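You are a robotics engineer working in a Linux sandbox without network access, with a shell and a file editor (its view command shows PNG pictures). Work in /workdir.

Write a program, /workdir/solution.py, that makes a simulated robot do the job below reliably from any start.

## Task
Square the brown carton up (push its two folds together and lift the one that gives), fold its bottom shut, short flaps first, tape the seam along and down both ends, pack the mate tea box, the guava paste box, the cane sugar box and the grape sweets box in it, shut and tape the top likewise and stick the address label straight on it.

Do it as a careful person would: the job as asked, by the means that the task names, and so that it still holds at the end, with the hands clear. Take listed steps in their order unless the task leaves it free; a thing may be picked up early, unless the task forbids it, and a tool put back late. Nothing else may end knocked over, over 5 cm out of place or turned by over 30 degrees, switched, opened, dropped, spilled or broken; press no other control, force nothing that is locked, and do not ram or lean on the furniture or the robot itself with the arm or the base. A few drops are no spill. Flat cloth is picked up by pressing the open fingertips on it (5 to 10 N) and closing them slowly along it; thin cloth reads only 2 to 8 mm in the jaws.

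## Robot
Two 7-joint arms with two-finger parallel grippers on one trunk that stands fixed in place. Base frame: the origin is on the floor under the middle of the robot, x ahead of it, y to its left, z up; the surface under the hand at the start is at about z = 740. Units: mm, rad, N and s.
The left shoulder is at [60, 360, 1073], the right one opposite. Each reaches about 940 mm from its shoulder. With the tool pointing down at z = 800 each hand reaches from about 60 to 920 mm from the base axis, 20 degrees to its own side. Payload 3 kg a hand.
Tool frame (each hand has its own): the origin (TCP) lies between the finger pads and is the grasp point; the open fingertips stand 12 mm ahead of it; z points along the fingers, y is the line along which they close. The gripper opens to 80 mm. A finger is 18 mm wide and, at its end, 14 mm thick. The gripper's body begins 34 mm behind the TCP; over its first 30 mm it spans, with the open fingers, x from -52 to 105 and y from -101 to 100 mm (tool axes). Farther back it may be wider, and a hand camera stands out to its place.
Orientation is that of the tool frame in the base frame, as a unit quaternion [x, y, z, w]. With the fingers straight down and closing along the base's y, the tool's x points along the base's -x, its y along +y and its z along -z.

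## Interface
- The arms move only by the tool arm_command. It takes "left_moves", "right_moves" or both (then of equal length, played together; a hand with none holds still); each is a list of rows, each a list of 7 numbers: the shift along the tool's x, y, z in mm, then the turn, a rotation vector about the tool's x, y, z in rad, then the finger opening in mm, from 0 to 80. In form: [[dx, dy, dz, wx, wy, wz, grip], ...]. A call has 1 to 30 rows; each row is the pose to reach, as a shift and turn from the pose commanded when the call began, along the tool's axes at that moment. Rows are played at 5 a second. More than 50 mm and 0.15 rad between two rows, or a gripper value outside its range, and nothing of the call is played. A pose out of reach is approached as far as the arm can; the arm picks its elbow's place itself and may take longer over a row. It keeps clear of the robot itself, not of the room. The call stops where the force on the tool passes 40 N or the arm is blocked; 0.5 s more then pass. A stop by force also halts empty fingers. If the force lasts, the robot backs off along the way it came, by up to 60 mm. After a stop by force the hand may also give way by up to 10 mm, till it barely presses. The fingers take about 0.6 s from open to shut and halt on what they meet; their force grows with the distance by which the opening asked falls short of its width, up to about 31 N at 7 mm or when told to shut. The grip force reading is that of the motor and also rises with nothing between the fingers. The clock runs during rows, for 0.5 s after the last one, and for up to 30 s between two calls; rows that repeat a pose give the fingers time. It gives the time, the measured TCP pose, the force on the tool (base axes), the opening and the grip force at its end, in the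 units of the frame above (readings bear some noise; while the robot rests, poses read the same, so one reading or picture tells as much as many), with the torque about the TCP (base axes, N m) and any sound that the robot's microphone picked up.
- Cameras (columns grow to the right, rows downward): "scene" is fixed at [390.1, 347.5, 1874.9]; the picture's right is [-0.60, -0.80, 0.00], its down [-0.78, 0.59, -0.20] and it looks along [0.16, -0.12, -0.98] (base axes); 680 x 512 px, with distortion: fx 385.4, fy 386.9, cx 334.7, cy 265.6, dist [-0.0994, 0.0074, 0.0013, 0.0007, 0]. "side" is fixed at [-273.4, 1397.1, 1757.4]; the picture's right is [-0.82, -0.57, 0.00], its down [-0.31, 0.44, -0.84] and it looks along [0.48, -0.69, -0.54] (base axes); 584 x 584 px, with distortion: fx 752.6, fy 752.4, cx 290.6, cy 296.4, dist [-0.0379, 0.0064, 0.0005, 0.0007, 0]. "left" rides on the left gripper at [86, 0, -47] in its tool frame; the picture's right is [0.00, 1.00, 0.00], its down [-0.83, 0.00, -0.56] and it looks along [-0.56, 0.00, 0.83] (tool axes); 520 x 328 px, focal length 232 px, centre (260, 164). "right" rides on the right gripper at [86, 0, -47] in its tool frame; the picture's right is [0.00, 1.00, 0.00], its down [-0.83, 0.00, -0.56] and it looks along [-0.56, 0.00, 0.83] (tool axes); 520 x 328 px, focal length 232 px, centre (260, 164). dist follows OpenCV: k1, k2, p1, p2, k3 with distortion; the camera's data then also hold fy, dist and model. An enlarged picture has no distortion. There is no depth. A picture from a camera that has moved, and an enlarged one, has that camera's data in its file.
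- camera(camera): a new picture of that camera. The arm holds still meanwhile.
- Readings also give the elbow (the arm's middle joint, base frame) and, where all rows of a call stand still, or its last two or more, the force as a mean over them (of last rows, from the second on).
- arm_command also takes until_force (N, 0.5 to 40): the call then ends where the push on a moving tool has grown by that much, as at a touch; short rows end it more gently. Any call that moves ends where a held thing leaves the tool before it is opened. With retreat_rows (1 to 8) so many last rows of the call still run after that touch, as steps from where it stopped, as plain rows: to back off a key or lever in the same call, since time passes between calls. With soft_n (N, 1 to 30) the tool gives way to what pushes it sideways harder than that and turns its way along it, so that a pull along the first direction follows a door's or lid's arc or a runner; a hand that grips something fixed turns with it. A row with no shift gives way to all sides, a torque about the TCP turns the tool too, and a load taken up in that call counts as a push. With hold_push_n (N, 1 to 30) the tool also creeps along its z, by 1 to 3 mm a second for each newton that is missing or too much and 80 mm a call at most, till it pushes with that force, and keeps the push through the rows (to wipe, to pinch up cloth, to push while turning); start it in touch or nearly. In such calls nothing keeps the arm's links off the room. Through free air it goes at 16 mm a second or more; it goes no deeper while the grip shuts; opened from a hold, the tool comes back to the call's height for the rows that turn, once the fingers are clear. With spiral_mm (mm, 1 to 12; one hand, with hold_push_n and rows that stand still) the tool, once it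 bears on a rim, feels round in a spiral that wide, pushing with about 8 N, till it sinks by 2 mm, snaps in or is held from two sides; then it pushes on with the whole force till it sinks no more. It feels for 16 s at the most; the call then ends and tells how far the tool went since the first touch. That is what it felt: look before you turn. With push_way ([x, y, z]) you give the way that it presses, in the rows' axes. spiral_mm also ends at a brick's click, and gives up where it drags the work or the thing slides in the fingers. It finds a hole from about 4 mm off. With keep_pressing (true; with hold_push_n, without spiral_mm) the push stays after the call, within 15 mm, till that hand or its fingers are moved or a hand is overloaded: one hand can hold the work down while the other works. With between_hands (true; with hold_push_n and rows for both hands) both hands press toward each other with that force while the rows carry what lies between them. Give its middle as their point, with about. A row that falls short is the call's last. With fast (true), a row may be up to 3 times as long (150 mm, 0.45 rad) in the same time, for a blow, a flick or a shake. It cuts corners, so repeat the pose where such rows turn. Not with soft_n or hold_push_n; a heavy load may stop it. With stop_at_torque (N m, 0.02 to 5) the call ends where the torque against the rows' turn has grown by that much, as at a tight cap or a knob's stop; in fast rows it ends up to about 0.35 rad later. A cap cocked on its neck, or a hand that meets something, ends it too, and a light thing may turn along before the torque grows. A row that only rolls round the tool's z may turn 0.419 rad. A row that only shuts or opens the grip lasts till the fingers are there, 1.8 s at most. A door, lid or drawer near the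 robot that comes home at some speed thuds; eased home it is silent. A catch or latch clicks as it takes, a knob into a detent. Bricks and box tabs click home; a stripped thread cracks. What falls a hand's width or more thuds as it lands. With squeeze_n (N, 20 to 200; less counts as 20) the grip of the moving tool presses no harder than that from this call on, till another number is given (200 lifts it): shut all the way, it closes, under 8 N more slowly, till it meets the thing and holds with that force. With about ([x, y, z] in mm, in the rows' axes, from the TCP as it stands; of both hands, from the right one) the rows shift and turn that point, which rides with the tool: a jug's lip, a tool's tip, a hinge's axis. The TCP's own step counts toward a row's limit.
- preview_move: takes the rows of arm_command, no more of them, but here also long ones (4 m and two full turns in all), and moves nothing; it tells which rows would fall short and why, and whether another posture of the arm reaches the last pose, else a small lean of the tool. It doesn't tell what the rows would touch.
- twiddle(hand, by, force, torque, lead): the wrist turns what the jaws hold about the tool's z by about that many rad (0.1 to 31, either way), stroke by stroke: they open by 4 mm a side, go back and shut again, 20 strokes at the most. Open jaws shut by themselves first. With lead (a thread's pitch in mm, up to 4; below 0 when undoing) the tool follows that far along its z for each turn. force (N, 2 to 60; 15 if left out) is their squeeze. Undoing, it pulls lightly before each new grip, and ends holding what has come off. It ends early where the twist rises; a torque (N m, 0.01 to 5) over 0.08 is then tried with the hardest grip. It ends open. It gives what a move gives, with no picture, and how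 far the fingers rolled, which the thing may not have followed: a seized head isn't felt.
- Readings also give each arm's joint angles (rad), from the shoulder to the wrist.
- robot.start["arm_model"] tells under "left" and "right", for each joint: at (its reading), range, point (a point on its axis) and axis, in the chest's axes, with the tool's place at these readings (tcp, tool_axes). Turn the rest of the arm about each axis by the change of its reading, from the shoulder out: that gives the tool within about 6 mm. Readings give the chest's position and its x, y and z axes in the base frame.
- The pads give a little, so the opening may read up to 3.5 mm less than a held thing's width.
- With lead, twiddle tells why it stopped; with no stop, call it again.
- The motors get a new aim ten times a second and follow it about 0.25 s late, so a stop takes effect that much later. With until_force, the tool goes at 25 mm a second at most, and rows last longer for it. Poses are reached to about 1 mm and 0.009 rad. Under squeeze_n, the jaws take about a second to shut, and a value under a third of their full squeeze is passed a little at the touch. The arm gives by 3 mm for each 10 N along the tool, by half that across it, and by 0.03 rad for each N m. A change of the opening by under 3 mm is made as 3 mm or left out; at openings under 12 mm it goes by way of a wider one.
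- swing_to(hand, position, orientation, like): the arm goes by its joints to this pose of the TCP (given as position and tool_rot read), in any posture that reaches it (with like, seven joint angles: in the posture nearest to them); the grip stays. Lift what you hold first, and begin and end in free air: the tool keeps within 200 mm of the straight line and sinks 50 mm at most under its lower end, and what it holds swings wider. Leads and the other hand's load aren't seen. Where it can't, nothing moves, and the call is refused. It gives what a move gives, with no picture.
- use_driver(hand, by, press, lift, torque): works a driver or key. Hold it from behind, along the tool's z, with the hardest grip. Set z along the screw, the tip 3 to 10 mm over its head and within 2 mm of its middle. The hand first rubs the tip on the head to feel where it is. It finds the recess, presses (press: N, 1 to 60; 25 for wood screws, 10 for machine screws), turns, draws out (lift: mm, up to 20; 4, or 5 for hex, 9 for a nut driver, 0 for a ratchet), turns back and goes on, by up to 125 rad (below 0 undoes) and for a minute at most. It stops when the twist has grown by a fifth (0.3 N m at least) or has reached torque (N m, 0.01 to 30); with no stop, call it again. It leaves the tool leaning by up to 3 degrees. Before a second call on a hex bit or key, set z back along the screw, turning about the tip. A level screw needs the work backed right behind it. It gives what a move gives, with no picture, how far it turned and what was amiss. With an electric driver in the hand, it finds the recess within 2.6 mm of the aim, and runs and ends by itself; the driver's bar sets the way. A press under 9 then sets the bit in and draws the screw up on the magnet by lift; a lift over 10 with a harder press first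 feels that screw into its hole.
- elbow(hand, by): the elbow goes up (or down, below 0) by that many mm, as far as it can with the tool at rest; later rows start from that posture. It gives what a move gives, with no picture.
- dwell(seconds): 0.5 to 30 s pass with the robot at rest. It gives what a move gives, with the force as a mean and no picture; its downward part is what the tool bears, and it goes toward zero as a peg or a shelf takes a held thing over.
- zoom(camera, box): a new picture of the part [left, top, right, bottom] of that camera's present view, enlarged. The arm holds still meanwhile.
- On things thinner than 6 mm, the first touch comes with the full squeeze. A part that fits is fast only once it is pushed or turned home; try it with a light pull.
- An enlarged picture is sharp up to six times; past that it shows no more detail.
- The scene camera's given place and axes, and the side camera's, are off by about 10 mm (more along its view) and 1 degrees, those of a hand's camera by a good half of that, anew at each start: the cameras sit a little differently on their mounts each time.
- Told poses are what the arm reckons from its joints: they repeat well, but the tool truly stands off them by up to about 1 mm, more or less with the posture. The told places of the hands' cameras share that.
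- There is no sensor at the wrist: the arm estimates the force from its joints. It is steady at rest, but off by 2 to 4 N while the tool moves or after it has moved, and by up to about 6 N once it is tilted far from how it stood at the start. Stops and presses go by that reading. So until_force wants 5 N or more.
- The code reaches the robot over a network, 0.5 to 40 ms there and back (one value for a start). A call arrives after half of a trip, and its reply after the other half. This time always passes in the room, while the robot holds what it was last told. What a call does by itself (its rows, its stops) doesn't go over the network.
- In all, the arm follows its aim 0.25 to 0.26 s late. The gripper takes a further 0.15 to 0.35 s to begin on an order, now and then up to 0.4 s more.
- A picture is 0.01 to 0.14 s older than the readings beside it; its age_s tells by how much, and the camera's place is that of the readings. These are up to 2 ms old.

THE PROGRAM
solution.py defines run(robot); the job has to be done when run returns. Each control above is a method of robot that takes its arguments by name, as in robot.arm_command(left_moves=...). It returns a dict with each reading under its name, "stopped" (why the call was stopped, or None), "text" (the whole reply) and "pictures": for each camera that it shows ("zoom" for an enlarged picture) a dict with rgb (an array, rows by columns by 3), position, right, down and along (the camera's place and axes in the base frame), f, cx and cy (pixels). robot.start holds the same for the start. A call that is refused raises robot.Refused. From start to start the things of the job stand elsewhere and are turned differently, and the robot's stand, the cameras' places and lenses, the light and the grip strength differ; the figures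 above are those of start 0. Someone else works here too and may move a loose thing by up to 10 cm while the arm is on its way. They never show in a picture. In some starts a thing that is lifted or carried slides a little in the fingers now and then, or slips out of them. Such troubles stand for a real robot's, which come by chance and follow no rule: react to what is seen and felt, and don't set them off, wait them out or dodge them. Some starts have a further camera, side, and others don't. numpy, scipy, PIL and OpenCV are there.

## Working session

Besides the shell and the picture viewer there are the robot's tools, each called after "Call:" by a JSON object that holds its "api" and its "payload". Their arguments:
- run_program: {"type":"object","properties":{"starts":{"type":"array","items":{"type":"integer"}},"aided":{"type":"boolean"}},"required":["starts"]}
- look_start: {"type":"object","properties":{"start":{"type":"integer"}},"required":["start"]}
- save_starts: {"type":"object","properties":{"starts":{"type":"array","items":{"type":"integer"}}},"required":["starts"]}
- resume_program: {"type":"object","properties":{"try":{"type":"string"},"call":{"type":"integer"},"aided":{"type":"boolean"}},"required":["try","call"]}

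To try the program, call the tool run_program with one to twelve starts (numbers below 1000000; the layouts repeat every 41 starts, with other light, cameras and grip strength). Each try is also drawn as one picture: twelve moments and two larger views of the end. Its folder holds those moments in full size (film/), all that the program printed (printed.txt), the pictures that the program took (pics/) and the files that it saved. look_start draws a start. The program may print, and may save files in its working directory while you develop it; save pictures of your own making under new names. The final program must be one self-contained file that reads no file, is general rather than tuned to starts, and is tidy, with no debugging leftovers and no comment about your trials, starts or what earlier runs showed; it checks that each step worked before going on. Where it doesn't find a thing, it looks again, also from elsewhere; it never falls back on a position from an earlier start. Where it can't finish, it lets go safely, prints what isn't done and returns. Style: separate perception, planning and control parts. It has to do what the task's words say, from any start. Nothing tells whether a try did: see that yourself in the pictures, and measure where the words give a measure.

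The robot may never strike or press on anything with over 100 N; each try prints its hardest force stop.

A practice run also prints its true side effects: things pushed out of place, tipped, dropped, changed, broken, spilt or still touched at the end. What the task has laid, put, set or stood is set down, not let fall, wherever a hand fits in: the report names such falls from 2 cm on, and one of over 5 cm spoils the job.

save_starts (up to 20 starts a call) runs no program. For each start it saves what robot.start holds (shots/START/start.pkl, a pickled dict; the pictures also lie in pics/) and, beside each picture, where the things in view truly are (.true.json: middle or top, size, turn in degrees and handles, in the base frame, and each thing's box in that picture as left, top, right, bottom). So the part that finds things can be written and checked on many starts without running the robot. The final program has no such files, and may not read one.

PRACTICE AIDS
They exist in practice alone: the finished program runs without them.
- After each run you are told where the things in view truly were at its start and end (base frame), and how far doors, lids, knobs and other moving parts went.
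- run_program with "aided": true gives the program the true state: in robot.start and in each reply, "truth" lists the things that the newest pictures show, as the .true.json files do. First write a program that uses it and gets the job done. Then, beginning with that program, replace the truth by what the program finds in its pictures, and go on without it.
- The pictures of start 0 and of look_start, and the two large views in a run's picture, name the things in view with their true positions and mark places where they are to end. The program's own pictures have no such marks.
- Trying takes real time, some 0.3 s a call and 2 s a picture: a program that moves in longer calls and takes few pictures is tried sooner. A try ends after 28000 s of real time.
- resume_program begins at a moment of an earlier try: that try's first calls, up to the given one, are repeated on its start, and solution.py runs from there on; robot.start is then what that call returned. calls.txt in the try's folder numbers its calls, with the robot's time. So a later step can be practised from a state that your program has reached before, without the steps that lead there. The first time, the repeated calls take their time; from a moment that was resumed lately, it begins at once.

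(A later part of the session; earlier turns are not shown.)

```bash
cd /workdir; cat src/00_head.py src/10_geometry.py src/20_shapes.py
```

```text
"""Square a flat carton, tape its bottom, pack four boxes, tape its top and label it.

The file has five parts: geometry and shapes, perception, planning, control and the job.
Lengths are in mm, angles in degrees unless they are joint angles, forces in N.
A pose or frame is a 4 x 4 matrix in the robot's base frame.
"""
import itertools
from dataclasses import dataclass, field, replace
from functools import partial

import cv2
import numpy as np
from scipy.optimize import least_squares
from scipy.spatial.transform import Rotation

HANDS = ('left', 'right')
SIDE = {'left': 1, 'right': -1}
TABLE = 740.0


class Setback(Exception):
    """A step did not have the effect that it should have."""


# ======================================================================== geometry

X, Y, Z = np.eye(3)


def vec(*values):
    return np.array(values, float)


def unit(v):
    return np.asarray(v, float) / np.linalg.norm(v)


def sin(degrees):
    return np.sin(np.radians(degrees))


def cos(degrees):
    return np.cos(np.radians(degrees))


def wrap(degrees, period=360.0):
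    return (degrees + period / 2) % period - period / 2


def azimuth(v):
    return np.degrees(np.arctan2(v[1], v[0]))


def turn(axis, degrees):
    """Rotation matrix about a unit axis."""
    return cv2.Rodrigues(np.asarray(axis, float) * np.radians(degrees))[0]


def frame(rotation=None, origin=(0, 0, 0)):
    m = np.eye(4)
    if rotation is not None:
        m[:3, :3] = rotation
    m[:3, 3] = origin
    return m


def planar(x, y, yaw, z=0.0):
    return frame(turn(Z, yaw), (x, y, z))


def yaw_of(pose):
    return azimuth(pose[:3, 0])


def inverse(pose):
    return frame(pose[:3, :3].T, -pose[:3, :3].T @ pose[:3, 3])


def carry(pose, points):
    """Points given in a frame, expressed in that frame's parent."""
    return np.asarray(points, float) @ pose[:3, :3].T + pose[:3, 3]


def shifted(pose, by):
    return frame(pose[:3, :3], pose[:3, 3] + by)


def raised(pose, by):
    return shifted(pose, by * Z)


def at_height(pose, z):
    return raised(pose, z - pose[2, 3])


def backed(pose, by):
    """A tool pose drawn back along its fingers."""
    return shifted(pose, -by * pose[:3, 2])


def rotation_vector(matrix):
    return Rotation.from_matrix(matrix).as_rotvec()


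def blend(a, b, share):
    step = rotation_vector(a[:3, :3].T @ b[:3, :3]) * share
    return frame(a[:3, :3] @ cv2.Rodrigues(step)[0], a[:3, 3] + (b[:3, 3] - a[:3, 3]) * share)


def apart(a, b):
    """Distance and angle between two poses."""
    angle = np.linalg.norm(rotation_vector(a[:3, :3].T @ b[:3, :3]))
    return np.linalg.norm(a[:3, 3] - b[:3, 3]), np.degrees(angle)


def grid(xs, ys, zs):
    return np.array(list(itertools.product(xs, ys, zs)), float)


def corners(size):
    return grid(*[(-s / 2, s / 2) for s in size])


def pointing_down(heading, lean=0.0, roll=0.0):
    """Tool orientation with the fingers down and the camera toward `heading`.

    `lean` tips the hand's top toward the camera's side, `roll` tips it to the left of that side.
    """
    return turn(Z, heading) @ turn(Y, lean) @ turn(X, 180 - roll)


# ======================================================================== shapes
# A shape is a list of convex prisms, each an array of its lower and its upper ring of corners.

BOARD = 3.6                      # thickness of the carton's board
LONG, SHORT = 220.0, 150.0       # inner length and width of the carton
DEPTH = 121.0                    # between the creases of the long flaps
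STEP = 4.0                       # the short flaps are creased this much deeper
FLAP = 76.0
HALF_LONG, HALF_SHORT = LONG / 2 + BOARD, SHORT / 2 + BOARD

BOXES = {                        # colour and size, in the order of packing
    'guava paste box': ('red', (95.0, 54.0, 34.0)),
    'grape sweets box': ('purple', (95.0, 50.0, 32.0)),
    'mate tea box': ('green', (100.0, 56.0, 38.0)),
    'cane sugar box': ('yellow', (90.0, 52.0, 30.0)),
}

# The tape gun's frame: x from the middle of the handle toward the roller, y toward the roll.
GUN_HEIGHT = 58.0
GUN_ROLLER = vec(235, -33, 0)
GUN_ROLL = vec(129.5, 26, 0)
GUN_HANDLE_WIDTH = 22.0

# The label's frame: x from its free end toward the feeder.
LABEL = (114.0, 76.0, 0.4)
LABEL_HEIGHT = 75.0

TIP = 10.0                       # from the tool's origin to the fingertips
FINGER = vec(18, 14)             # width and thickness at the tip


def block(size, centre=(0, 0, 0)):
    ring = vec((-1, -1, 0), (1, -1, 0), (1, 1, 0), (-1, 1, 0))
    return np.stack([ring - Z, ring + Z]) * np.asarray(size) / 2 + centre


def span(x, y, z):
    """A block between two limits along each axis."""
    limits = vec(x, y, z)
    return block(np.ptp(limits, axis=1), limits.mean(axis=1))


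def drum(radius, height, centre, sides=16):
    angles = np.arange(sides) * 360 / sides
    ring = radius * np.c_[cos(angles), sin(angles), np.zeros(sides)]
    return np.stack([ring - Z * height / 2, ring + Z * height / 2]) + centre


def placed(pose, shape):
    return [carry(pose, prism) for prism in shape]


def edge_points(prism, count):
    """Points along all edges of a prism, as an array of edges by points."""
    lower, upper = prism
    starts = np.concatenate([lower, upper, lower])
    ends = np.concatenate([np.roll(lower, 1, 0), np.roll(upper, 1, 0), upper])
    return starts[:, None] + (ends - starts)[:, None] * np.linspace(0, 1, count)[:, None]


def outline(shape, count=5):
    return np.concatenate([edge_points(prism, count).reshape(-1, 3) for prism in shape])


def gun_shape():
    return [span((-60, 70), (-11, 11), (-15, 15)), drum(55, 50, GUN_ROLL),
            span((70, 247), (-46, 0), (-GUN_HEIGHT / 2, GUN_HEIGHT / 2))]


def gun_red_shape():
    return [span((-60, 71), (-11, 11), (-14, 14)), drum(37, 1, GUN_ROLL + 27 * Z, 24)]


def feeder_shape():
    return [span((-34, 86), (-59, 59), (-LABEL_HEIGHT, 0)), block(LABEL)]


def finger_shape(opening):
    """Both fingers, in the tool's frame."""
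    inner = opening / 2
    prisms = []
    for side in (1, -1):
        ring = vec((-9, 0, 0), (9, 0, 0), (9, side, 0), (-9, side, 0))
        prisms.append(np.stack([ring * (1, 14, 1) + (0, side * inner, TIP),
                                ring * (1.2, 26, 1) + (0, side * inner, -34)]))
    return prisms


def hand_body_shape():
    """The gripper's body, its plug, its camera and the wrist, in the tool's frame."""
    return [span((-20, 20), (-102, 102), (-100, -34)), span((-55, -20), (-17, 17), (-88, -50)),
            span((20, 112), (-17, 17), (-90, -55)), drum(48, 150, (0, 0, -175), 8)]


@dataclass
class Carton:
    """The squared carton.

    Its frame lies in its middle, with y along the long walls and z toward the end being worked on.
    Flaps are listed for the sides +x, -x, +y and -y: 0 is in line with the wall, 90 is shut.
    """
    frame: np.ndarray
    skew: float = 0.0
    flaps: tuple = (0, 0, 0, 0)
    other_flaps: tuple = (0, 0, 0, 0)

    def shape(self):
        slant = vec(cos(self.skew), sin(self.skew), 0)
        sides = [(SHORT / 2 * slant, Y, LONG, DEPTH / 2), (-SHORT / 2 * slant, -Y, LONG, DEPTH / 2),
                 (LONG / 2 * Y, -slant, SHORT, DEPTH / 2 - STEP), (-LONG / 2 * Y, slant, SHORT, DEPTH / 2 - STEP)]
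        prisms = []
        for (middle, along, length, reach), flap, other in zip(sides, self.flaps, self.other_flaps):
            wall = frame(np.c_[np.cross(along, Z), along, Z], middle)
            prisms.append(carry(wall, span((0, BOARD), (-length / 2, length / 2), (-reach, reach))))
            for end, angle in ((1, flap), (-1, other)):
                hinge = wall @ frame(turn(Y, -end * angle), (BOARD / 2, 0, end * reach))
                prisms.append(carry(hinge, block((BOARD, length - 4, FLAP), (0, 0, end * FLAP / 2))))
        return placed(self.frame, prisms)

    def moved(self, dx, dy, yaw):
        pose = frame(turn(Z, yaw) @ self.frame[:3, :3], self.frame[:3, 3] + (dx, dy, 0))
        return replace(self, frame=pose)

    @property
    def standing(self):
        return self.frame[2, 2] > 0.7

    @property
    def ground(self):
        """A level frame on the floor under the carton, with y along the long walls."""
        return planar(*self.frame[:2, 3], azimuth(self.frame[:3, 1]) - 90)

    @property
    def crease(self):
        """For a standing carton: the height of the upper long flaps' creases."""
        return self.frame[2, 3] + DEPTH / 2


OPEN, SHUT = (0, 0, 0, 0), (90, 90, 90, 90)
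FLAT = -88.0                     # the skew of the flat carton


def standing_carton(x, y, yaw, shut_below, flaps=OPEN):
    height = TABLE + DEPTH / 2 + (0.5 if shut_below else FLAP)
    return Carton(planar(x, y, yaw, height), 0.0, flaps, SHUT if shut_below else OPEN)


def lying_carton(x, y, yaw, skew=0.0, shut_behind=False):
    """The carton on a long wall; `yaw` is the way from the worked end to the other one."""
    pose = planar(x, y, yaw, TABLE + SHORT / 2 * cos(skew) + BOARD) @ frame(turn(Y, -90))
    return Carton(pose, skew, OPEN, SHUT if shut_behind else OPEN)
```

```bash
cd /workdir; cat src/30_perception.py src/32_finders.py
```

```text
# ======================================================================== perception

# Colours as log(red / green), log(blue / green) under white light.
COLOURS = {
    'table': (-0.21, 0.19), 'brown': (0.21, -0.28), 'red': (1.0, -0.1),
    'green': (-0.5, -0.65), 'yellow': (0.23, -1.0), 'purple': (0.39, 0.49),
}
AREA = vec((280, 1120), (-800, 820))     # the x and y limits of all that is looked at


def lookup(image, uv, outside=0.0):
    """Interpolated values of an image at pixel positions of any shape."""
    flat = uv.reshape(-1, 2).astype(np.float32)
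    padded = np.resize(flat, (-(-len(flat) // 512), 512, 2))
    values = cv2.remap(image, padded, None, cv2.INTER_LINEAR, borderValue=(outside,) * 3)
    return values.reshape(-1, *image.shape[2:])[:len(flat)].reshape(uv.shape[:-1] + image.shape[2:])


def plane_points(z, cell, area=AREA):
    xs, ys = (np.arange(low, high, cell) for low, high in area)
    return np.stack(np.broadcast_arrays(xs[:, None], ys[None], z), -1)


@dataclass
class Lens:
    """What is learnt about a hand's camera: the error of its mount and its colour cast."""
    error: np.ndarray = field(default_factory=lambda: np.zeros(6))
    cast: np.ndarray = field(default_factory=lambda: np.zeros(2))

    def correction(self):
        return frame(cv2.Rodrigues(np.radians(self.error[3:]))[0], self.error[:3])


class View:
    """One picture of a hand's camera."""

    def __init__(self, picture, tool, opening, lens):
        self.lens = lens
        self.told = frame(np.c_[picture['right'], picture['down'], picture['along']], picture['position'])
        self.focal, self.centre = picture['f'], vec(picture['cx'], picture['cy']) - 0.5
        self.rgb = np.asarray(picture['rgb'], np.float32)
        logs = np.log(cv2.GaussianBlur(self.rgb, (0, 0), 0.8) + 6)
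        self.chroma = logs[..., [0, 2]] - logs[..., [1]]
        self.brightness = logs[..., 1]
        self.tints = {}
        fingers = self.silhouette(placed(tool, finger_shape(opening)))
        self.clear = 1 - cv2.dilate(fingers, np.ones((31, 31), np.uint8)).astype(np.float32)

    @property
    def pose(self):
        return self.told @ self.lens.correction()

    def project(self, points):
        """Pixel positions; points behind the camera land far outside the picture."""
        local = carry(inverse(self.pose), points)
        uv = self.centre + self.focal * local[..., :2] / np.maximum(local[..., 2:], 1)
        return np.where(local[..., 2:] > 12, uv, -9999.0)

    def sample(self, image, points):
        return lookup(image, self.project(points))

    def silhouette(self, shape, scale=1):
        mask = np.zeros(np.multiply(self.rgb.shape[:2], scale), np.uint8)
        for prism in shape:
            uv = self.project(edge_points(prism, 9)).reshape(-1, 2)
            uv = (uv[uv[:, 0] > -9999] + 0.5) * scale - 0.5
            if len(uv) > 2:
                cv2.fillConvexPoly(mask, cv2.convexHull(np.round(uv * 8).astype(np.int32)), 1, shift=3)
        return mask

    def tint(self, colour):
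        """How well each pixel matches a colour, from 0 to 1."""
        if colour not in self.tints:
            chroma = self.chroma - self.lens.cast
            if colour == 'other':
                match = 1 - self.tint('table')
            elif colour == 'white':
                level = np.median(self.brightness[self.tint('table') > 0.5]) if self.tint('table').max() > 0.5 else 4.5
                match = np.clip((self.brightness - level) / 0.3 - 0.7, 0, 1) * (np.hypot(*chroma.T).T < 0.15)
            else:
                full = np.linalg.norm(COLOURS[colour])
                hue = unit(COLOURS[colour])
                strength, off = chroma @ hue, np.abs(chroma @ vec(-hue[1], hue[0]))
                match = (np.clip((strength - min(0.35 * full, 0.2)) / 0.09, 0, 1)
                         * np.clip((0.06 + 0.3 * strength - off) / 0.07, 0, 1))
                if colour == 'brown':
                    match *= np.clip((0.75 - strength) / 0.1, 0, 1)
            self.tints[colour] = match.astype(np.float32)
        return self.tints[colour]


def learn_colour_cast(views):
    """The table fills most of the views, and its colour is known."""
    chroma = np.concatenate([view.chroma[::4, ::4].reshape(-1, 2) for view in views])
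    table = np.array(COLOURS['table'])
    for _ in range(5):
        table = np.median(chroma[np.linalg.norm(chroma - table, axis=1) < 0.17], axis=0)
    views[0].lens.cast = table - COLOURS['table']


def learn_mounts(views, lenses):
    """Find the errors of the cameras' mounts: the rays to one point must meet, from whatever pose."""
    cell = 1.25
    points = plane_points(TABLE, cell)
    sift, matcher = cv2.SIFT_create(1200, contrastThreshold=0.02), cv2.BFMatcher()
    found = []
    for view in views:
        uv = view.project(points)
        near = np.linalg.norm(points - view.pose[:3, 3], axis=-1) < 750
        mask = cv2.erode(((lookup(view.clear, uv) > 0.99) & near).astype(np.uint8), np.ones((15, 15), np.uint8))
        keys, marks = sift.detectAndCompute(lookup(view.rgb.mean(-1), uv).astype(np.uint8), mask)
        if len(keys) > 10:
            spots = (np.array([key.pt[::-1] for key in keys]) - 0.25) * cell + AREA[:, 0]
            rays = carry(inverse(view.pose), np.c_[spots, np.full(len(keys), TABLE)])
            found.append((view, rays / np.linalg.norm(rays, axis=1)[:, None], marks))
    pairs = []
    for (a, rays_a, marks_a), (b, rays_b, marks_b) in itertools.combinations(found, 2):
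        good = [m for m, n in matcher.knnMatch(marks_a, marks_b, k=2) if m.distance < 0.75 * n.distance]
        if good:
            pairs.append((a, b, rays_a[[m.queryIdx for m in good]], rays_b[[m.trainIdx for m in good]]))

    def misses(errors):
        for lens, error in zip(lenses, errors.reshape(-1, 6)):
            lens.error = error
        poses = {view: view.pose for view in views}
        out = []
        for a, b, rays_a, rays_b in pairs:
            base = unit(poses[b][:3, 3] - poses[a][:3, 3])
            plane_a, plane_b = np.cross(base, rays_a @ poses[a][:3, :3].T), np.cross(base, rays_b @ poses[b][:3, :3].T)
            out.append(np.cross(plane_a, plane_b) @ base / np.sqrt(np.sum(plane_a ** 2 + plane_b ** 2, 1)) * a.focal)
        return np.concatenate(out + [errors / np.tile([12, 12, 12, 1.5, 1.5, 1.5], len(lenses))])

    errors = np.zeros(6 * len(lenses))
    for scale in (4, 1, 0.4) if pairs else ():
        errors = least_squares(misses, errors, loss='cauchy', f_scale=scale, max_nfev=25).x
    return int(np.sum(np.abs(misses(errors)) < 1))


def overhead(views, colour, z, cell, area=AREA):
    """For the cells of a level plane: the summed match of a colour, and how many views see the cell."""
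    points = plane_points(z, cell, area)
    match, seen = np.zeros((2, *points.shape[:2]), np.float32)
    for view in views:
        uv = view.project(points)
        clear = lookup(view.clear, uv)
        match += lookup(view.tint(colour), uv) * clear
        seen += clear
    return match, seen


def search(views, colour, z, shape, yaws, area=AREA, cell=4.0):
    """Where, and turned how, a shape's top best covers a colour: x, y, yaw and a score up to 1."""
    match, seen = overhead(views, colour, z, cell, area)
    evidence = match / np.maximum(seen, 1)
    radius = int(np.linalg.norm(outline(shape)[:, :2], axis=1).max() / cell) + 6
    best = (0, 0, 0, -1)
    for yaw in yaws:
        inside = np.zeros((2 * radius + 1,) * 2, np.uint8)
        for prism in placed(planar(0, 0, yaw), shape):
            cv2.fillConvexPoly(inside, np.round((prism[1, :, 1::-1] / cell + radius) * 8).astype(np.int32), 1, shift=3)
        rim = cv2.dilate(inside, np.ones((9, 9), np.uint8)) - inside
        score = cv2.filter2D(evidence, -1, inside / inside.sum() - 0.7 * rim / rim.sum(), borderType=cv2.BORDER_CONSTANT)
        at = np.unravel_index(score.argmax(), score.shape)
        if score[at] > best[3]:
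            best = (*(area[:, 0] + cell * np.array(at)), yaw, score[at])
    return vec(*best)


def contour(view, shape, points):
    """Which of a shape's edge points lie on its silhouette, with their outward normals."""
    uv = view.project(points)
    along = np.gradient(uv, axis=1)
    length = np.linalg.norm(along, axis=-1)
    normal = along[..., ::-1] * (1, -1) / np.maximum(length, 1e-6)[..., None]
    mask = view.silhouette(shape, 3).astype(np.float32)
    ahead, behind = (lookup(mask, (uv + d * normal + 0.5) * 3 - 0.5) for d in (0.8, -0.8))
    normal *= np.sign(behind - ahead)[..., None]
    chosen = (np.abs(behind - ahead) > 0.9) & (length > 0.7) & (length < 200)
    chosen &= np.minimum(*(lookup(view.clear, uv + d * normal) for d in (3, -3))) > 0.99
    chosen[:, [0, -1]] = False
    return chosen, uv[chosen], normal[chosen], np.minimum(length[chosen], 12)


def edge_offsets(view, colour, uv, normal, reach):
    """Along each normal: how far off the border of the colour lies, and whether there is one."""
    steps = np.arange(-reach - 3, reach + 3.25, 0.5)
    line = uv[:, None] + normal[:, None] * steps[:, None]
    rgb, match = lookup(view.rgb, line), lookup(view.tint(colour), line)
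    contrast = np.linalg.norm(rgb[:, 8:-4] - rgb[:, 4:-8], axis=-1)
    border = np.clip(np.maximum(match[:, :-12], match[:, 2:-10]) - np.maximum(match[:, 12:], match[:, 11:-1]), 0, 1)
    border *= lookup(view.clear, line[:, 12:]) * lookup(view.clear, line[:, :-12])
    offsets = steps[6:-6]
    peak = np.argmax(np.minimum(contrast, 60) * border / (1 + (offsets / reach) ** 2) + contrast * border / 50, axis=1)
    rows = np.arange(len(uv))
    window = np.abs(offsets - offsets[peak, None]) <= 1.5
    strongest = np.max(contrast * window, axis=1, keepdims=True)
    weight = window * np.maximum(contrast - 0.6 * strongest, 0) + 1e-9 * window
    return weight @ offsets / weight.sum(1), (border[rows, peak] > 0.4) & (contrast[rows, peak] > 6)


@dataclass
class Fit:
    values: np.ndarray
    support: float      # share of the visible silhouette along which the picture has an edge
    length: float       # of that part of the silhouette, in pixels


def fit(views, colour, shape_of, start, slack, reaches=(14, 10, 6, 4, 3, 2)):
    """Adjust a shape's parameters until its silhouette lies on the border of a colour in all views."""
    def points_of(values):
        return np.concatenate([edge_points(prism, 14) for prism in shape_of(values)])

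    start, slack = np.array(start, float), np.array(slack, float)
    values, agreed, visible = start.copy(), 0.0, 0.0
    for reach in reaches:
        shape, points = shape_of(values), points_of(values)
        nudged = [points_of(values + 0.2 * step) for step in np.eye(len(values))]
        slopes, offsets, weights, visible = [np.zeros((0, len(values)))], [[]], [[]], 0.0
        for view in views:
            chosen, uv, normal, length = contour(view, shape, points)
            if len(uv):
                offset, found = edge_offsets(view, colour, uv, normal, reach)
                slope = [np.sum((view.project(other[chosen]) - uv) * normal, 1) / 0.2 for other in nudged]
                slopes.append(np.transpose(slope)[found])
                offsets.append(offset[found])
                weights.append(length[found])
                visible += length.sum()
        slopes, offsets, weights = map(np.concatenate, (slopes, offsets, weights))
        step = np.zeros(len(values))
        for scale in np.geomspace(reach, 0.2 * reach + 0.1, 5):
            trust = weights / 4 / (1 + ((offsets - slopes @ step) / scale) ** 2) ** 2
            step = np.linalg.solve(slopes.T * trust @ slopes + np.diag(slack ** -2),
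                                   slopes.T * trust @ offsets + (start - values) / slack ** 2)
        values += step
        agreed = weights[np.abs(offsets - slopes @ step) < 1.2].sum()
    return Fit(values, agreed / max(visible, 1), agreed)


def locate(views, colour, shape, z, guess, reaches=(8, 6, 4, 3, 2)):
    """Fit a shape that lies level at a known height; returns its pose and the fit."""
    found = fit(views, colour, lambda v: placed(planar(*v, z), shape), guess[:3], (10, 10, 6), reaches)
    return planar(*found.values, z), found


def around(pose, radius):
    return pose[:2, 3, None] + vec(-radius, radius)


def place_of(pose):
    return vec(*pose[:2, 3], yaw_of(pose))


def find_box(views, name, near=None):
    """The pose of a box that lies on its large face, or None."""
    colour, size = BOXES[name]
    area = AREA if near is None else around(near, 200)
    guess = search(views, colour, TABLE + size[2], [block(size)], range(0, 180, 6), area)
    pose, found = locate(views, 'other', [block(size)], TABLE + size[2] / 2, guess)
    return pose if guess[3] > 0.25 and found.support > 0.45 else None


def find_gun(views):
    z = TABLE + GUN_HEIGHT / 2
    guess = search(views, 'red', z + 22, gun_red_shape(), range(0, 360, 5))
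    pose, found = locate(views, 'red', gun_red_shape(), z, guess)
    return pose if guess[3] > 0.4 and found.support > 0.6 else None


def find_label(views):
    """The label is white with a dark feeder round it, but for the end that hangs over."""
    z, shape = TABLE + LABEL_HEIGHT, [block(LABEL)]
    guess = search(views, 'white', z, shape, range(0, 180, 6))
    pose, found = locate(views, 'white', shape, z, guess)
    if guess[3] < 0.45 or found.support < 0.6:
        return None
    ends = [pose, pose @ planar(0, 0, 180)]
    feeder = grid(range(64, 82, 4), range(-48, 49, 8), [0])
    return max(ends, key=lambda end: share_of(views, 'other', carry(end, feeder)))


def share_of(views, colour, points):
    """The share of all sightings of some points that show a colour."""
    clear = [view.sample(view.clear, points) for view in views]
    match = sum(np.sum(view.sample(view.tint(colour), points) * seen) for view, seen in zip(views, clear))
    return match / max(np.sum(clear), 1)


def fit_carton(views, guess, reaches=(14, 10, 6, 4, 3, 2)):
    """Adjust a carton's place, skew and flaps to the views; returns it and the fit."""
    flat = guess.skew == FLAT

    def carton_of(values):
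        if flat:
            return guess.moved(*values)
        carton = replace(guess.moved(*values[:3]), skew=guess.skew + values[3], flaps=tuple(guess.flaps + values[4:]))
        if not guess.standing:
            carton.frame[2, 3] = TABLE + SHORT / 2 * cos(carton.skew) + BOARD
        return carton

    slack = (15, 15, 8) if flat else (15, 15, 8, 0.2 if guess.other_flaps == SHUT else 5, 6, 6, 6, 6)
    found = fit(views, 'brown', lambda values: carton_of(values).shape(), np.zeros(len(slack)), slack, reaches)
    return carton_of(found.values), found


def searched_carton(views, guess):
    """A carton moved to where its footprint best covers the brown in the views."""
    points = carry(inverse(guess.ground), outline(guess.shape(), 2))
    points = points[points[:, 2] < TABLE + 15]
    footprint = span(*zip(points.min(0), points.max(0)))
    x, y, yaw, _ = search(views, 'brown', TABLE + 5, [footprint], yaw_of(guess.ground) + np.arange(-88, 89, 4))
    return guess.moved(*(vec(x, y, yaw) - place_of(guess.ground)))


def find_carton(views, *guesses):
    """The carton in one of the states that are expected, where it is expected or anywhere else; or None."""
    fits = []
    for guess in itertools.chain(guesses, (searched_carton(views, guess) for guess in guesses)):
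        fits.append(fit_carton(views, guess))
        if fits[-1][1].support > 0.7:
            break
    carton, found = max(fits, key=lambda pair: pair[1].support)
    return carton if found.support > 0.5 else None


def find_flat_carton(views):
    """The slots between the upper layer's flaps tell which way round the flat carton lies."""
    carton = find_carton(views, lying_carton(600, 0, 0, FLAT))
    if carton is None:
        return None

    def slot_darkness(candidate):
        strip = grid([*range(-128, -68, 4), *range(72, 132, 4)], np.arange(-7, 8) + (LONG - SHORT) / 2, [TABLE + 11])
        points = carry(candidate.ground, strip)
        strips = [view.sample(view.brightness, points).reshape(-1, 15) for view in views
                  if view.sample(view.clear, points).min() > 0.99]
        return sum(np.mean(np.median(strip, 1) - strip.min(1)) for strip in strips)

    return fit_carton(views, max(carton, carton.moved(0, 0, 180), key=slot_darkness), (4, 3, 2))[0]


def map_table(views, known, cell):
    """The table's top as a mask, and the height of whatever stands on it besides the known shapes.

    An unknown thing is taken to rise away from the robot, up to a height in keeping with its width.
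    """
    def mask_of(shape, margin):
        mask = np.zeros(blue.shape, np.uint8)
        for prism in shape:
            spots = np.round((prism[..., 1::-1].reshape(-1, 2) - AREA[::-1, 0]) / cell).astype(np.int32)
            cv2.fillConvexPoly(mask, cv2.convexHull(spots), 1)
        return cv2.dilate(mask, np.ones((2 * margin + 1,) * 2, np.uint8))

    match, seen = overhead(views, 'table', TABLE, cell)
    blue = cv2.morphologyEx((match > np.maximum(0.7, 0.2 * seen)).astype(np.uint8), cv2.MORPH_OPEN, np.ones((3, 3)))
    blue = cv2.morphologyEx(blue, cv2.MORPH_CLOSE, np.ones((3, 3)))
    _, parts, stats, _ = cv2.connectedComponentsWithStats(blue)
    large = (stats[parts, cv2.CC_STAT_AREA] > 300) & (blue > 0)
    top = cv2.fillConvexPoly(np.zeros_like(blue), cv2.convexHull(cv2.findNonZero(large.astype(np.uint8))), 1)
    unknown = cv2.morphologyEx(top & (1 - blue) & (1 - mask_of(known, 2)), cv2.MORPH_OPEN, np.ones((5, 5)))
    _, parts, stats, _ = cv2.connectedComponentsWithStats(unknown)
    depth = np.zeros(blue.shape)
    for row in range(1, len(depth)):
        depth[row] = (depth[row - 1] + cell) * unknown[row]
    return top, np.minimum(1.45 * depth + 10, np.minimum(0.7 * cell * stats[parts, cv2.CC_STAT_WIDTH], 275)) * unknown
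```

```bash
cd /workdir; cat src/40_planning.py src/42_moves.py
```

```text
# ======================================================================== planning

def distance_to(shape, points):
    """A lower bound of each point's distance from a shape; negative inside it."""
    nearest = np.full(len(points), np.inf)
    for lower, upper in shape:
        axis, sides = upper[0] - lower[0], np.roll(lower, -1, 0) - lower
        normals = np.vstack([np.cross(sides, axis), axis, -axis])
        anchors = np.vstack([lower, upper[0], lower[0]])
        normals *= np.sign(np.sum(normals * (anchors - (lower + upper).mean(0) / 2), 1))[:, None]
        normals /= np.linalg.norm(normals, axis=1)[:, None]
        nearest = np.minimum(nearest, np.max(points @ normals.T - np.sum(normals * anchors, 1), axis=1))
    return nearest


def hand_points(poses, opening):
    points = np.vstack([outline(finger_shape(opening), 4), outline(hand_body_shape(), 7)])
    return np.vstack([carry(pose, points) for pose in poses])


class Room:
    """The table and what stands on it, the carton aside."""

    CELL = 5.0

    def __init__(self):
        self.things = {}
        self.top = self.relief = None

    def shape(self, name):
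        own = gun_shape() if name == 'gun' else feeder_shape() if name == 'label' else [block(BOXES[name][1])]
        return placed(self.things[name], own)

    def shapes(self, without=()):
        return [prism for name in self.things if name not in without for prism in self.shape(name)]

    def _cells(self, image, points):
        return lookup(image.astype(np.float32), (points[:, 1::-1] - AREA[::-1, 0]) / self.CELL)

    def on_table(self, points):
        return self._cells(self.top, points) > 0.5

    def gaps(self, points, without=(), more=()):
        gaps = distance_to(self.shapes(without) + list(more), points)
        if self.relief is not None:
            relief = self._cells(cv2.dilate(self.relief, np.ones((3, 3))), points)
            gaps = np.minimum(gaps, np.where(relief > 1, 0.6 * (points[:, 2] - TABLE - relief), np.inf))
        return gaps

    def clearance(self, points, without=(), more=()):
        return self.gaps(points, without, more).min()


def densified(poses, step=70.0, angle=25.0):
    dense = [poses[0]]
    for a, b in zip(poses, poses[1:]):
        count = int(np.max(apart(a, b) / vec(step, angle))) + 1
        dense += [blend(a, b, (i + 1) / count) for i in range(count)]
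    return dense


class Arm:
    """The kinematics of one arm."""

    # Postures to begin a search from: fingers down, toward the other hand, and ahead in two ways.
    SEEDS = ((0.2, 0.3, 0, 1.9, 0, 1), (0.4, 0.4, -0.3, 2.1, 1.4, 1.3),
             (1.1, 0.6, 0, 2.1, -2, 1.4), (0.4, 0, 0.1, 2.5, -2.6, 1))

    def __init__(self, model, chest, side):
        self.side = side
        self.at, self.limits = np.array(model['at']), np.array(model['range'])
        self.points = carry(chest, model['point'])
        self.axes = np.array([chest[:3, :3] @ unit(axis) for axis in model['axis']])
        self.tool = chest @ frame(Rotation.from_matrix(np.transpose(model['tool_axes'])).as_matrix(), model['tcp'])

    def forward(self, joints):
        """The tool's pose, and each joint's axis and a point on it."""
        rotation, offset = np.eye(3), np.zeros(3)
        axes, points = np.empty((2, 7, 3))
        for i, angle in enumerate(joints - self.at):
            axes[i], points[i] = rotation @ self.axes[i], rotation @ self.points[i] + offset
            rotation = rotation @ cv2.Rodrigues(self.axes[i] * angle)[0]
            offset = points[i] - rotation @ self.points[i]
        return frame(rotation, offset) @ self.tool, axes, points

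    def solve(self, goal, joints):
        """Joint angles near the given ones that reach a pose, or None."""
        middle, half = self.limits.mean(1), np.ptp(self.limits, axis=1) / 2
        for step in range(50):
            tool, axes, points = self.forward(joints)
            error = np.r_[(goal[:3, 3] - tool[:3, 3]) / 300, cv2.Rodrigues(goal[:3, :3] @ tool[:3, :3].T)[0].ravel()]
            if step > 3 and np.abs(error).max() < 0.003:
                return joints
            jacobian = np.vstack([np.cross(axes, tool[:3, 3] - points).T / 300, axes.T])
            undo = jacobian.T @ np.linalg.inv(jacobian @ jacobian.T + 1e-3 * np.eye(6))
            ease = -0.15 * ((joints - middle) / half) ** 5 * (step < 25)
            change = undo @ (error - jacobian @ ease) + ease
            joints = np.clip(joints + change * min(1, 0.4 / (np.abs(change).max() + 1e-9)), *self.limits.T)
        return None

    def follow(self, poses, joints):
        """The joint angles along a path, or None if the arm cannot stay on it."""
        track = []
        for pose in densified(poses):
            joints = self.solve(pose, joints)
            if joints is None or track and np.abs(joints - track[-1]).max() > 1.2:
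                return None
            track.append(joints)
        return np.array(track)

    def comfort(self, track, room, more=()):
        """High when the joints keep off their ends, the elbow is up and out and the links are clear."""
        if track is None:
            return -np.inf
        spare = min((track - self.limits[:, 0]).min(), (self.limits[:, 1] - track).min(), track[:, 3].min() - 0.5)
        points = np.array([self.forward(joints)[2] for joints in track])
        elbow, wrist, last = points[:, 3], points[:, 5], points[:, 6]
        links = np.vstack([elbow, (elbow + wrist) / 2, wrist, last])
        gap = min(room.clearance(links, more=more), links[:, 2].min() - TABLE) - 55
        return (min(spare, 0.3) + min(gap, 25) / 100 + (elbow[:, 2].min() - 1300) / 2000
                + min((self.side * elbow[:, 1]).min() - 250, 0) / 2000)

    def best_track(self, poses, room, more=()):
        """The most comfortable way to follow a path: its comfort and its joint angles."""
        starts = []
        for seed, roll in itertools.product(self.SEEDS, (-2.4, -0.8, 0.8)):
            joints = self.solve(poses[0], vec(*seed, roll))
            if joints is not None and all(np.abs(joints - other).max() > 0.5 for other in starts):
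                starts.append(joints)
        tracks = [self.follow(poses, joints) for joints in starts] + [None]
        return max(((self.comfort(track, room, more), track) for track in tracks), key=lambda pair: pair[0])


def fingertips(rotation, point):
    """The tool pose that has the middle of its fingertips at a point."""
    return frame(rotation, point - TIP * rotation[:, 2])


def touching(rotation, point, normal, opening, gap=0.0):
    """The tool pose whose fingertips stand over a point and, with their nearest corner, at its plane."""
    half = opening / 2 + FINGER[1]
    nearest = np.min(corners((FINGER[0], 2 * half, 0)) @ rotation.T @ normal)
    return fingertips(rotation, point + normal * (gap - nearest))


def in_frame(base, poses):
    return [base @ pose for pose in poses]


def watching(hand, x, y, z):
    """A pose from which a hand's camera looks at a place from that hand's own side."""
    return frame(pointing_down(90 * SIDE[hand], -4), (x - 20, y + 190 * SIDE[hand], z))


def survey_poses(hand):
    stations = ((540, 340, 180, -10), (600, 400, 90, -15), (640, 300, 20, -20), (600, 320, 90, -40), (580, 200, 90, -4))
    return [frame(pointing_down(SIDE[hand] * heading, lean), (x, SIDE[hand] * y, 1130)) for x, y, heading, lean in stations]


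class Squaring:
    """Pushing the flat carton's folds together, so that it opens as a diamond on its lower crease.

    The `leading` hand has the fold of the lower long wall, the `trailing` hand the other one.
    """

    # opening of the carton, lift of the lower long wall, lean of the two hands, push
    STAGES = ((6, 0, 4.5, 4.5, 32), (12, 0, 5, 5, 28), (20, 2, 6, 5, 22), (30, 6, 8, 4, 18), (45, 14, 10, 2, 14),
              (60, 22, 13, 0, 0), (75, 28, 16, 0, 0), (90, 34, 20, 0, 0), (105, 39, 26, -3, 0),
              (115, 42, 32, -5, 0), (125, 44, 38, -5, 0), (133, 46, 43, -5, 0))
    BEGINNING = (2, 0, 4.5, 4.5)
    RETURN = ((110, 40, 30, -3), (95, 34, 24, 0), (88, 22, 25, 0), (86, 11, 28, 0))
    OPENING = 30

    def __init__(self, carton, along):
        self.base = carton.ground @ frame(origin=(along, (SHORT - LONG) / 2, TABLE + 4))
        self.leading, self.trailing = HANDS if self.base[1, 1] > 0 else HANDS[::-1]

    def poses(self, opened, lift, lead_lean, trail_lean, press=0.0):
        lead = LONG * vec(0, cos(lift), sin(lift))
        trail = SHORT * vec(0, -cos(opened - lift), sin(opened - lift))
        out = unit(lead - trail) * (BOARD * sin(opened / 2) - press)
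        poses = {}
        for hand, fold, rotation, below in ((self.leading, lead + out, pointing_down(90, lead_lean), min(1 + 2 * lift, 6)),
                                            (self.trailing, trail - out, pointing_down(-90, -trail_lean), min(7 + lift, 10))):
            poses[hand] = self.base @ fingertips(rotation, fold + FINGER[0] / 2 * rotation[:, 0] + below * rotation[:, 2])
        return poses

    def hover(self, height):
        """The hands beside the folds, not yet touching."""
        poses = self.poses(*self.BEGINNING, press=-6)
        return {hand: raised(pose, height + (hand == self.trailing) * 0.5) for hand, pose in poses.items()}

    def leaving(self, press):
        """The leading finger lets its fold slide down; then both hands draw away."""
        last = self.poses(*self.RETURN[-1], press)
        out = self.base[:3, 1]
        return [{self.leading: shifted(backed(last[self.leading], back), aside * out),
                 self.trailing: shifted(last[self.trailing], -away * out)} for back, aside, away in ((0, 14, 12), (25, 14, 35))]

    def path(self, hand):
        stages = [stage[:4] for stage in self.STAGES[3::2]] + list(self.RETURN)
        return [self.hover(60)[hand], self.hover(0)[hand]] + [self.poses(*stage)[hand] for stage in stages]

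    def clearance(self, room):
        return min(room.clearance(hand_points(self.path(hand), self.OPENING)) for hand in HANDS)

    def result(self):
        """The carton as it should lie afterward."""
        skew = -10.0
        centre = carry(self.base, (0, LONG / 2 + SHORT / 2 * sin(skew), 0))
        return lying_carton(*centre[:2], yaw_of(self.base), skew)


def plan_squaring(carton, room):
    """The place along the folds at which the hands have the most room."""
    return max((Squaring(carton, along) for along in (0, -20, 20, -35, 35)),
               key=lambda plan: min(plan.clearance(room), 8))


def plan_drag(carton, room):
    """The shortest shift of the flat carton that leaves the hands room at its folds."""
    own = outline(carton.shape(), 9)

    def merit(shift):
        moved = carton.moved(*shift)
        swept = np.vstack([outline(carton.moved(*shift * share).shape(), 9) for share in (0.5, 1)])
        if room.on_table(carry(moved.ground, grid((-70, 70), (-110, 110), (0,)))).mean() < 1:
            return -np.inf
        return (min(Squaring(moved, 0).clearance(room), 12) - np.linalg.norm(shift) / 40
                + 3 * min(room.clearance(swept) - min(room.clearance(own), 5), 0))

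    return max(grid(range(-120, 1, 20), (-30, -15, 0, 15, 30), (0,)), key=merit)


def carried(carton, goal, room, steps=8):
    """Frames that take a carton to a goal, low over the table and clear of what stands on it."""
    own = carry(inverse(carton.frame), outline(carton.shape(), 4))
    frames = []
    for share in np.linspace(0, 1, steps + 1):
        pose = blend(carton.frame, goal, share)
        pose = raised(pose, TABLE + 30 - carry(pose, own)[:, 2].min())
        while 0 < share < 1 and room.clearance(carry(pose, own)) < 18 and pose[2, 3] < TABLE + 300:
            pose = raised(pose, 15)
        frames.append(pose)
    for i in range(1, steps):
        frames[i] = at_height(frames[i], max(frames[i][2, 3], frames[i - 1][2, 3] - 25, frames[i + 1][2, 3] - 25))
    return frames


@dataclass
class Carry:
    hand: str
    grasp: np.ndarray
    path: list
    goal: object


def plan_stand_up(carton, spot, room, arms):
    """Pinch the upper long flap of the lying carton and stand it at the spot, that flap's end up."""
    goal = standing_carton(*spot, carton.other_flaps == SHUT)
    options = []
    for hand, slant, along, roll in itertools.product(HANDS, (0, -25, 25, -45, 45), (0, -45, 45), (90, -90)):
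        rotation = turn(X, slant) @ pointing_down(roll)
        own = frame(rotation, (SHORT / 2 * cos(carton.skew) + BOARD / 2, SHORT / 2 * sin(carton.skew) + along,
                               DEPTH / 2 + FLAP - 22 * cos(slant)))
        options.append((abs(slant) / 300 + abs(along) / 900, hand, own))
    frames = carried(carton, goal.frame, room)
    best, best_merit = None, -np.inf
    for penalty, hand, own in sorted(options, key=lambda option: option[0]):
        if best_merit > 0.5 - penalty:
            break
        grasp = carton.frame @ own
        path = [pose @ own for pose in frames] + [goal.frame @ own]
        approach = [raised(backed(grasp, 55), 150), backed(grasp, 55), grasp]
        gap = room.clearance(hand_points(approach + path, 50))
        comfort, _ = arms[hand].best_track(approach + path[::2] + path[-1:], room)
        if comfort + min(gap - 10, 0) / 30 - penalty > best_merit:
            best, best_merit = Carry(hand, grasp, path, goal), comfort + min(gap - 10, 0) / 30 - penalty
    if best is None:
        raise Setback('no arm can stand the carton up from where it lies')
    return best


def short_flap_poses(carton, angle, gap=0.0):
    """Both shut hands on the short flaps; they begin at the sharp corners, which squares the carton."""
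    radius = np.interp(angle, (0, 60, 90, 120, 150), (55, 50, 40, 32, 30))
    lean, twist = np.interp(angle, (0, 60, 110, 150), (50, 40, 22, 10)), np.interp(angle, (60, 100), (10, 22))
    aside = np.interp(angle, (20, 60), (np.clip(2 * carton.skew, -15, 15), 0))
    poses = {}
    for hand, side in SIDE.items():
        crease = vec(side * aside, side * (LONG + BOARD) / 2, carton.crease - STEP)
        up, out = vec(0, -side * sin(angle), cos(angle)), vec(0, side * cos(angle), sin(angle))
        rotation = pointing_down(180 - side * twist, 0, -side * lean)
        poses[hand] = carton.ground @ touching(rotation, crease + radius * up, out, 0, BOARD / 2 + gap)
    return poses


LONG_FLAP_SIDE = {'left': 1, 'right': -1}     # the left hand takes the far flap, the right one the near flap
SHUTTING_OPENING = 40


def long_flap_poses(carton, angle, gap=0.0):
    """Both hands outside the long flaps: against the edge of one that leans out, else on its face."""
    poses = {}
    for hand, side in LONG_FLAP_SIDE.items():
        lean = np.interp(angle, (0, 10, 30, 88), (0, 0, 0, 8) if side > 0 else (0, 25, 45, 45))
        rotation = pointing_down(90 - 90 * side, lean)
        crease = vec(side * (SHORT + BOARD) / 2, 0, carton.crease)
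        up, out = vec(-side * sin(angle), 0, cos(angle)), vec(side * cos(angle), 0, sin(angle))
        if angle < 0:
            edge = crease + FLAP * up + (FINGER[0] / 2 + BOARD / 2 + gap) * side * X
            pose = fingertips(rotation, edge - 16 * Z)
        else:
            radius = np.interp(angle, (0, 30, 50, 70, 88), (58, 52, 48, 42, 38))
            pose = touching(rotation, crease + radius * up, out, SHUTTING_OPENING, BOARD / 2 + gap)
        poses[hand] = carton.ground @ pose
    return poses


def spreading_poses(carton, angle, gap=0.0):
    """Both open hands inside the long flaps, side by side, bending them outward."""
    poses = {}
    for hand, side in LONG_FLAP_SIDE.items():
        crease = vec(side * SHORT / 2, side * 40, carton.crease)
        up, inward = vec(side * sin(angle), 0, cos(angle)), vec(-side * cos(angle), 0, sin(angle))
        rotation = pointing_down(90 - 90 * side, 0 if side > 0 else 15)
        poses[hand] = carton.ground @ touching(rotation, crease + 56 * up, inward, 80, BOARD / 2 + gap)
    return poses


HOLDING_OPENING = 72


def holding_pose(carton, along, lean, height):
    """The left hand astride the seam, its fingertips at a height over the shut flaps."""
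    return carton.ground @ fingertips(pointing_down(90, lean), vec(0, along, carton.crease + 2 + height))


GUN_GRIP = frame(pointing_down(180), (55, 0, 2))


def gun_grasp(gun, room, more=()):
    """The grasp on the gun's handle, leaning no more than the things beside it ask for."""
    grasps = [gun @ GUN_GRIP @ frame(turn(X, lean)) for lean in (0, 6, -6, 12, -12)]
    return max(grasps, key=lambda grasp: min(room.clearance(hand_points([grasp], 50), ['gun'], more), 6))


def taping_pose(carton, along, height, slant):
    """The gun's roller over the seam, at a height from the shut flaps; it leads the hand by `slant`."""
    forward = vec(0, sin(slant), -cos(slant))
    rotation = np.c_[forward, np.cross(-X, forward), -X]
    roller = vec(0, along, carton.crease + 2 + height)
    return carton.ground @ frame(rotation, roller - rotation @ GUN_ROLLER) @ GUN_GRIP


class Tipping:
    """Laying the carton on its far wall, squeezed between both hands at its ends."""

    OPENING = 36

    def __init__(self, carton):
        self.carton = carton
        self.goal = lying_carton(*carry(carton.ground, (max(12, 585 - carton.frame[0, 3]), 0, 0))[:2],
                                 yaw_of(carton.ground), shut_behind=True)

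    def hands(self, pose, gap):
        poses = {}
        for hand, side in SIDE.items():
            rotation = turn(Y, 62) @ np.c_[-Z, side * X, -side * Y] @ turn(Y, -6)
            poses[hand] = pose @ touching(rotation, vec(28 - HALF_SHORT, side * HALF_LONG, DEPTH / 2 - 36),
                                          side * Y, self.OPENING, gap)
        return poses

    def frames(self):
        own = carry(inverse(self.carton.frame), outline(self.carton.shape(), 2))
        end = self.goal.frame @ frame(turn(Y, 180))
        frames = [blend(self.carton.frame, end, share) for share in np.linspace(0, 1, 10)]
        return [raised(pose, TABLE + 14 - carry(pose, own)[:, 2].min()) for pose in frames] + [end]


def box_grasps(name, pose):
    """The two grasps across a box, each off its middle toward the hand's camera and leaning away from that."""
    height = BOXES[name][1][2]
    return [pose @ planar(0, 0, heading) @ frame(pointing_down(0, -20), (18, 0, height / 2 - 5)) for heading in (0, 180)]


def choose_box_grasp(name, room, carton, arm):
    def merit(grasp):
        gap = room.clearance(hand_points([grasp, raised(grasp, 60)], 80), [name], carton.shape())
        return min(gap, 6) / 10 + arm.best_track([raised(grasp, 150), grasp], room, carton.shape())[0]

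    return max(box_grasps(name, room.things[name]), key=merit)


def packing_path(carton, name, in_hand):
    """The hand's way down into the carton: two boxes side by side, then two on top of their middle."""
    names = list(BOXES)
    place = names.index(name)
    roll, lean = ((18, 26), (-18, 26), (0, 20), (0, 20))[place]
    heights = [BOXES[other][1][2] for other in names]
    floor = TABLE + 2 * BOARD + (max(heights[:2]) + sum(heights[2:place]) if place > 1 else 0)

    def pose(rolled, z):
        rotation = turn(X, rolled) @ pointing_down(0, -lean)
        return carton.ground @ planar(0, 0, 180) @ frame(rotation, (18, 67 * rotation[1, 2], z))

    z = floor + 2 - carry(pose(roll, 0) @ in_hand, corners(BOXES[name][1]))[:, 2].min()
    return [pose(0, carton.crease + 160), pose(0, carton.crease + 70), pose(0, max(z + 12, carton.crease - 6)),
            pose(roll, max(z + 12, carton.crease - 31)), pose(roll, z + 12), pose(roll, z)]


LABEL_PITCH = 52.0               # how far the fingers that take the label point down
LABEL_BITE = 11.0
LABEL_OPENING = 30


def label_rotation():
    """Fingers ahead along x and down, one above the other."""
    return turn(Y, LABEL_PITCH) @ np.c_[-Y, -Z, X]


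def peeling_path(label):
    """Hook the lower finger under the label's free end, bend that end up to the fingers' slope, and peel."""
    rotation, third = label_rotation(), LABEL[0] / 3
    ahead, up = rotation[:, 2], -rotation[:, 1]
    end = vec(-LABEL[0] / 2, 0, 0)
    hook = end + LABEL_BITE * ahead + (LABEL_OPENING / 2 - 4) * up
    pinch = end + third * X - (third - LABEL_BITE) * ahead
    points = [hook - 60 * ahead, hook - 25 * ahead, hook, pinch, pinch + (0, 0, 40), pinch + (-10, 0, 135)]
    return [label @ fingertips(rotation, point) for point in points]


LABEL_PLACE = vec(-35, 0, 0)     # the label's middle on the carton's top


def laying_path(carton):
    """Touch the hanging end of the label down, then lay the rest back along the seam."""
    rotation = turn(Z, 90) @ label_rotation()
    stations = ((47, 170), (47, 100), (46, 80), (68, 58), (82, 39), (88, 26))
    return [carton.ground @ fingertips(rotation, LABEL_PLACE + (0, LABEL[0] / 2 - back, carton.crease + 2 + height))
            for back, height in stations]


def plan_spot(room):
    """Where the carton stands for the work: in easy reach, and out of the way of all that is picked up."""
    yaw = 8.0
    picks = [[hand_points([grasp], 80) for grasp in box_grasps(name, room.things[name])] for name in BOXES]
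    picks.append([hand_points([gun_grasp(room.things['gun'], room)], 50)])

    def merit(spot):
        carton = standing_carton(*spot, True, (-55, -55, 0, 0))
        bulk = placed(carton.ground, [span((-HALF_SHORT, HALF_SHORT), (-HALF_LONG, HALF_LONG), (TABLE, TABLE + 220)),
                                      span((-140, 140), (-110, 110), (carton.crease, carton.crease + 50))])
        feet = carry(carton.ground, grid((-HALF_SHORT - 8, HALF_SHORT), (-HALF_LONG, HALF_LONG), (0,)))
        gaps = [room.clearance(outline(bulk, 12)), room.clearance(hand_points([long_flap_poses(carton, -60, 8)['left']], 40))]
        gaps += [max(distance_to(bulk, points).min() for points in options) for options in picks]
        return (np.minimum(gaps, 25).sum() + 3 * np.minimum(gaps, 8).sum() - 300 * np.sum(~room.on_table(feet))
                - abs(spot[0] - 580) / 4 - abs(spot[1] - 15) / 8 - max(spot[1] - 35, 0))

    return max(grid(range(545, 681, 15), range(-105, 66, 15), (yaw,)), key=merit)
```

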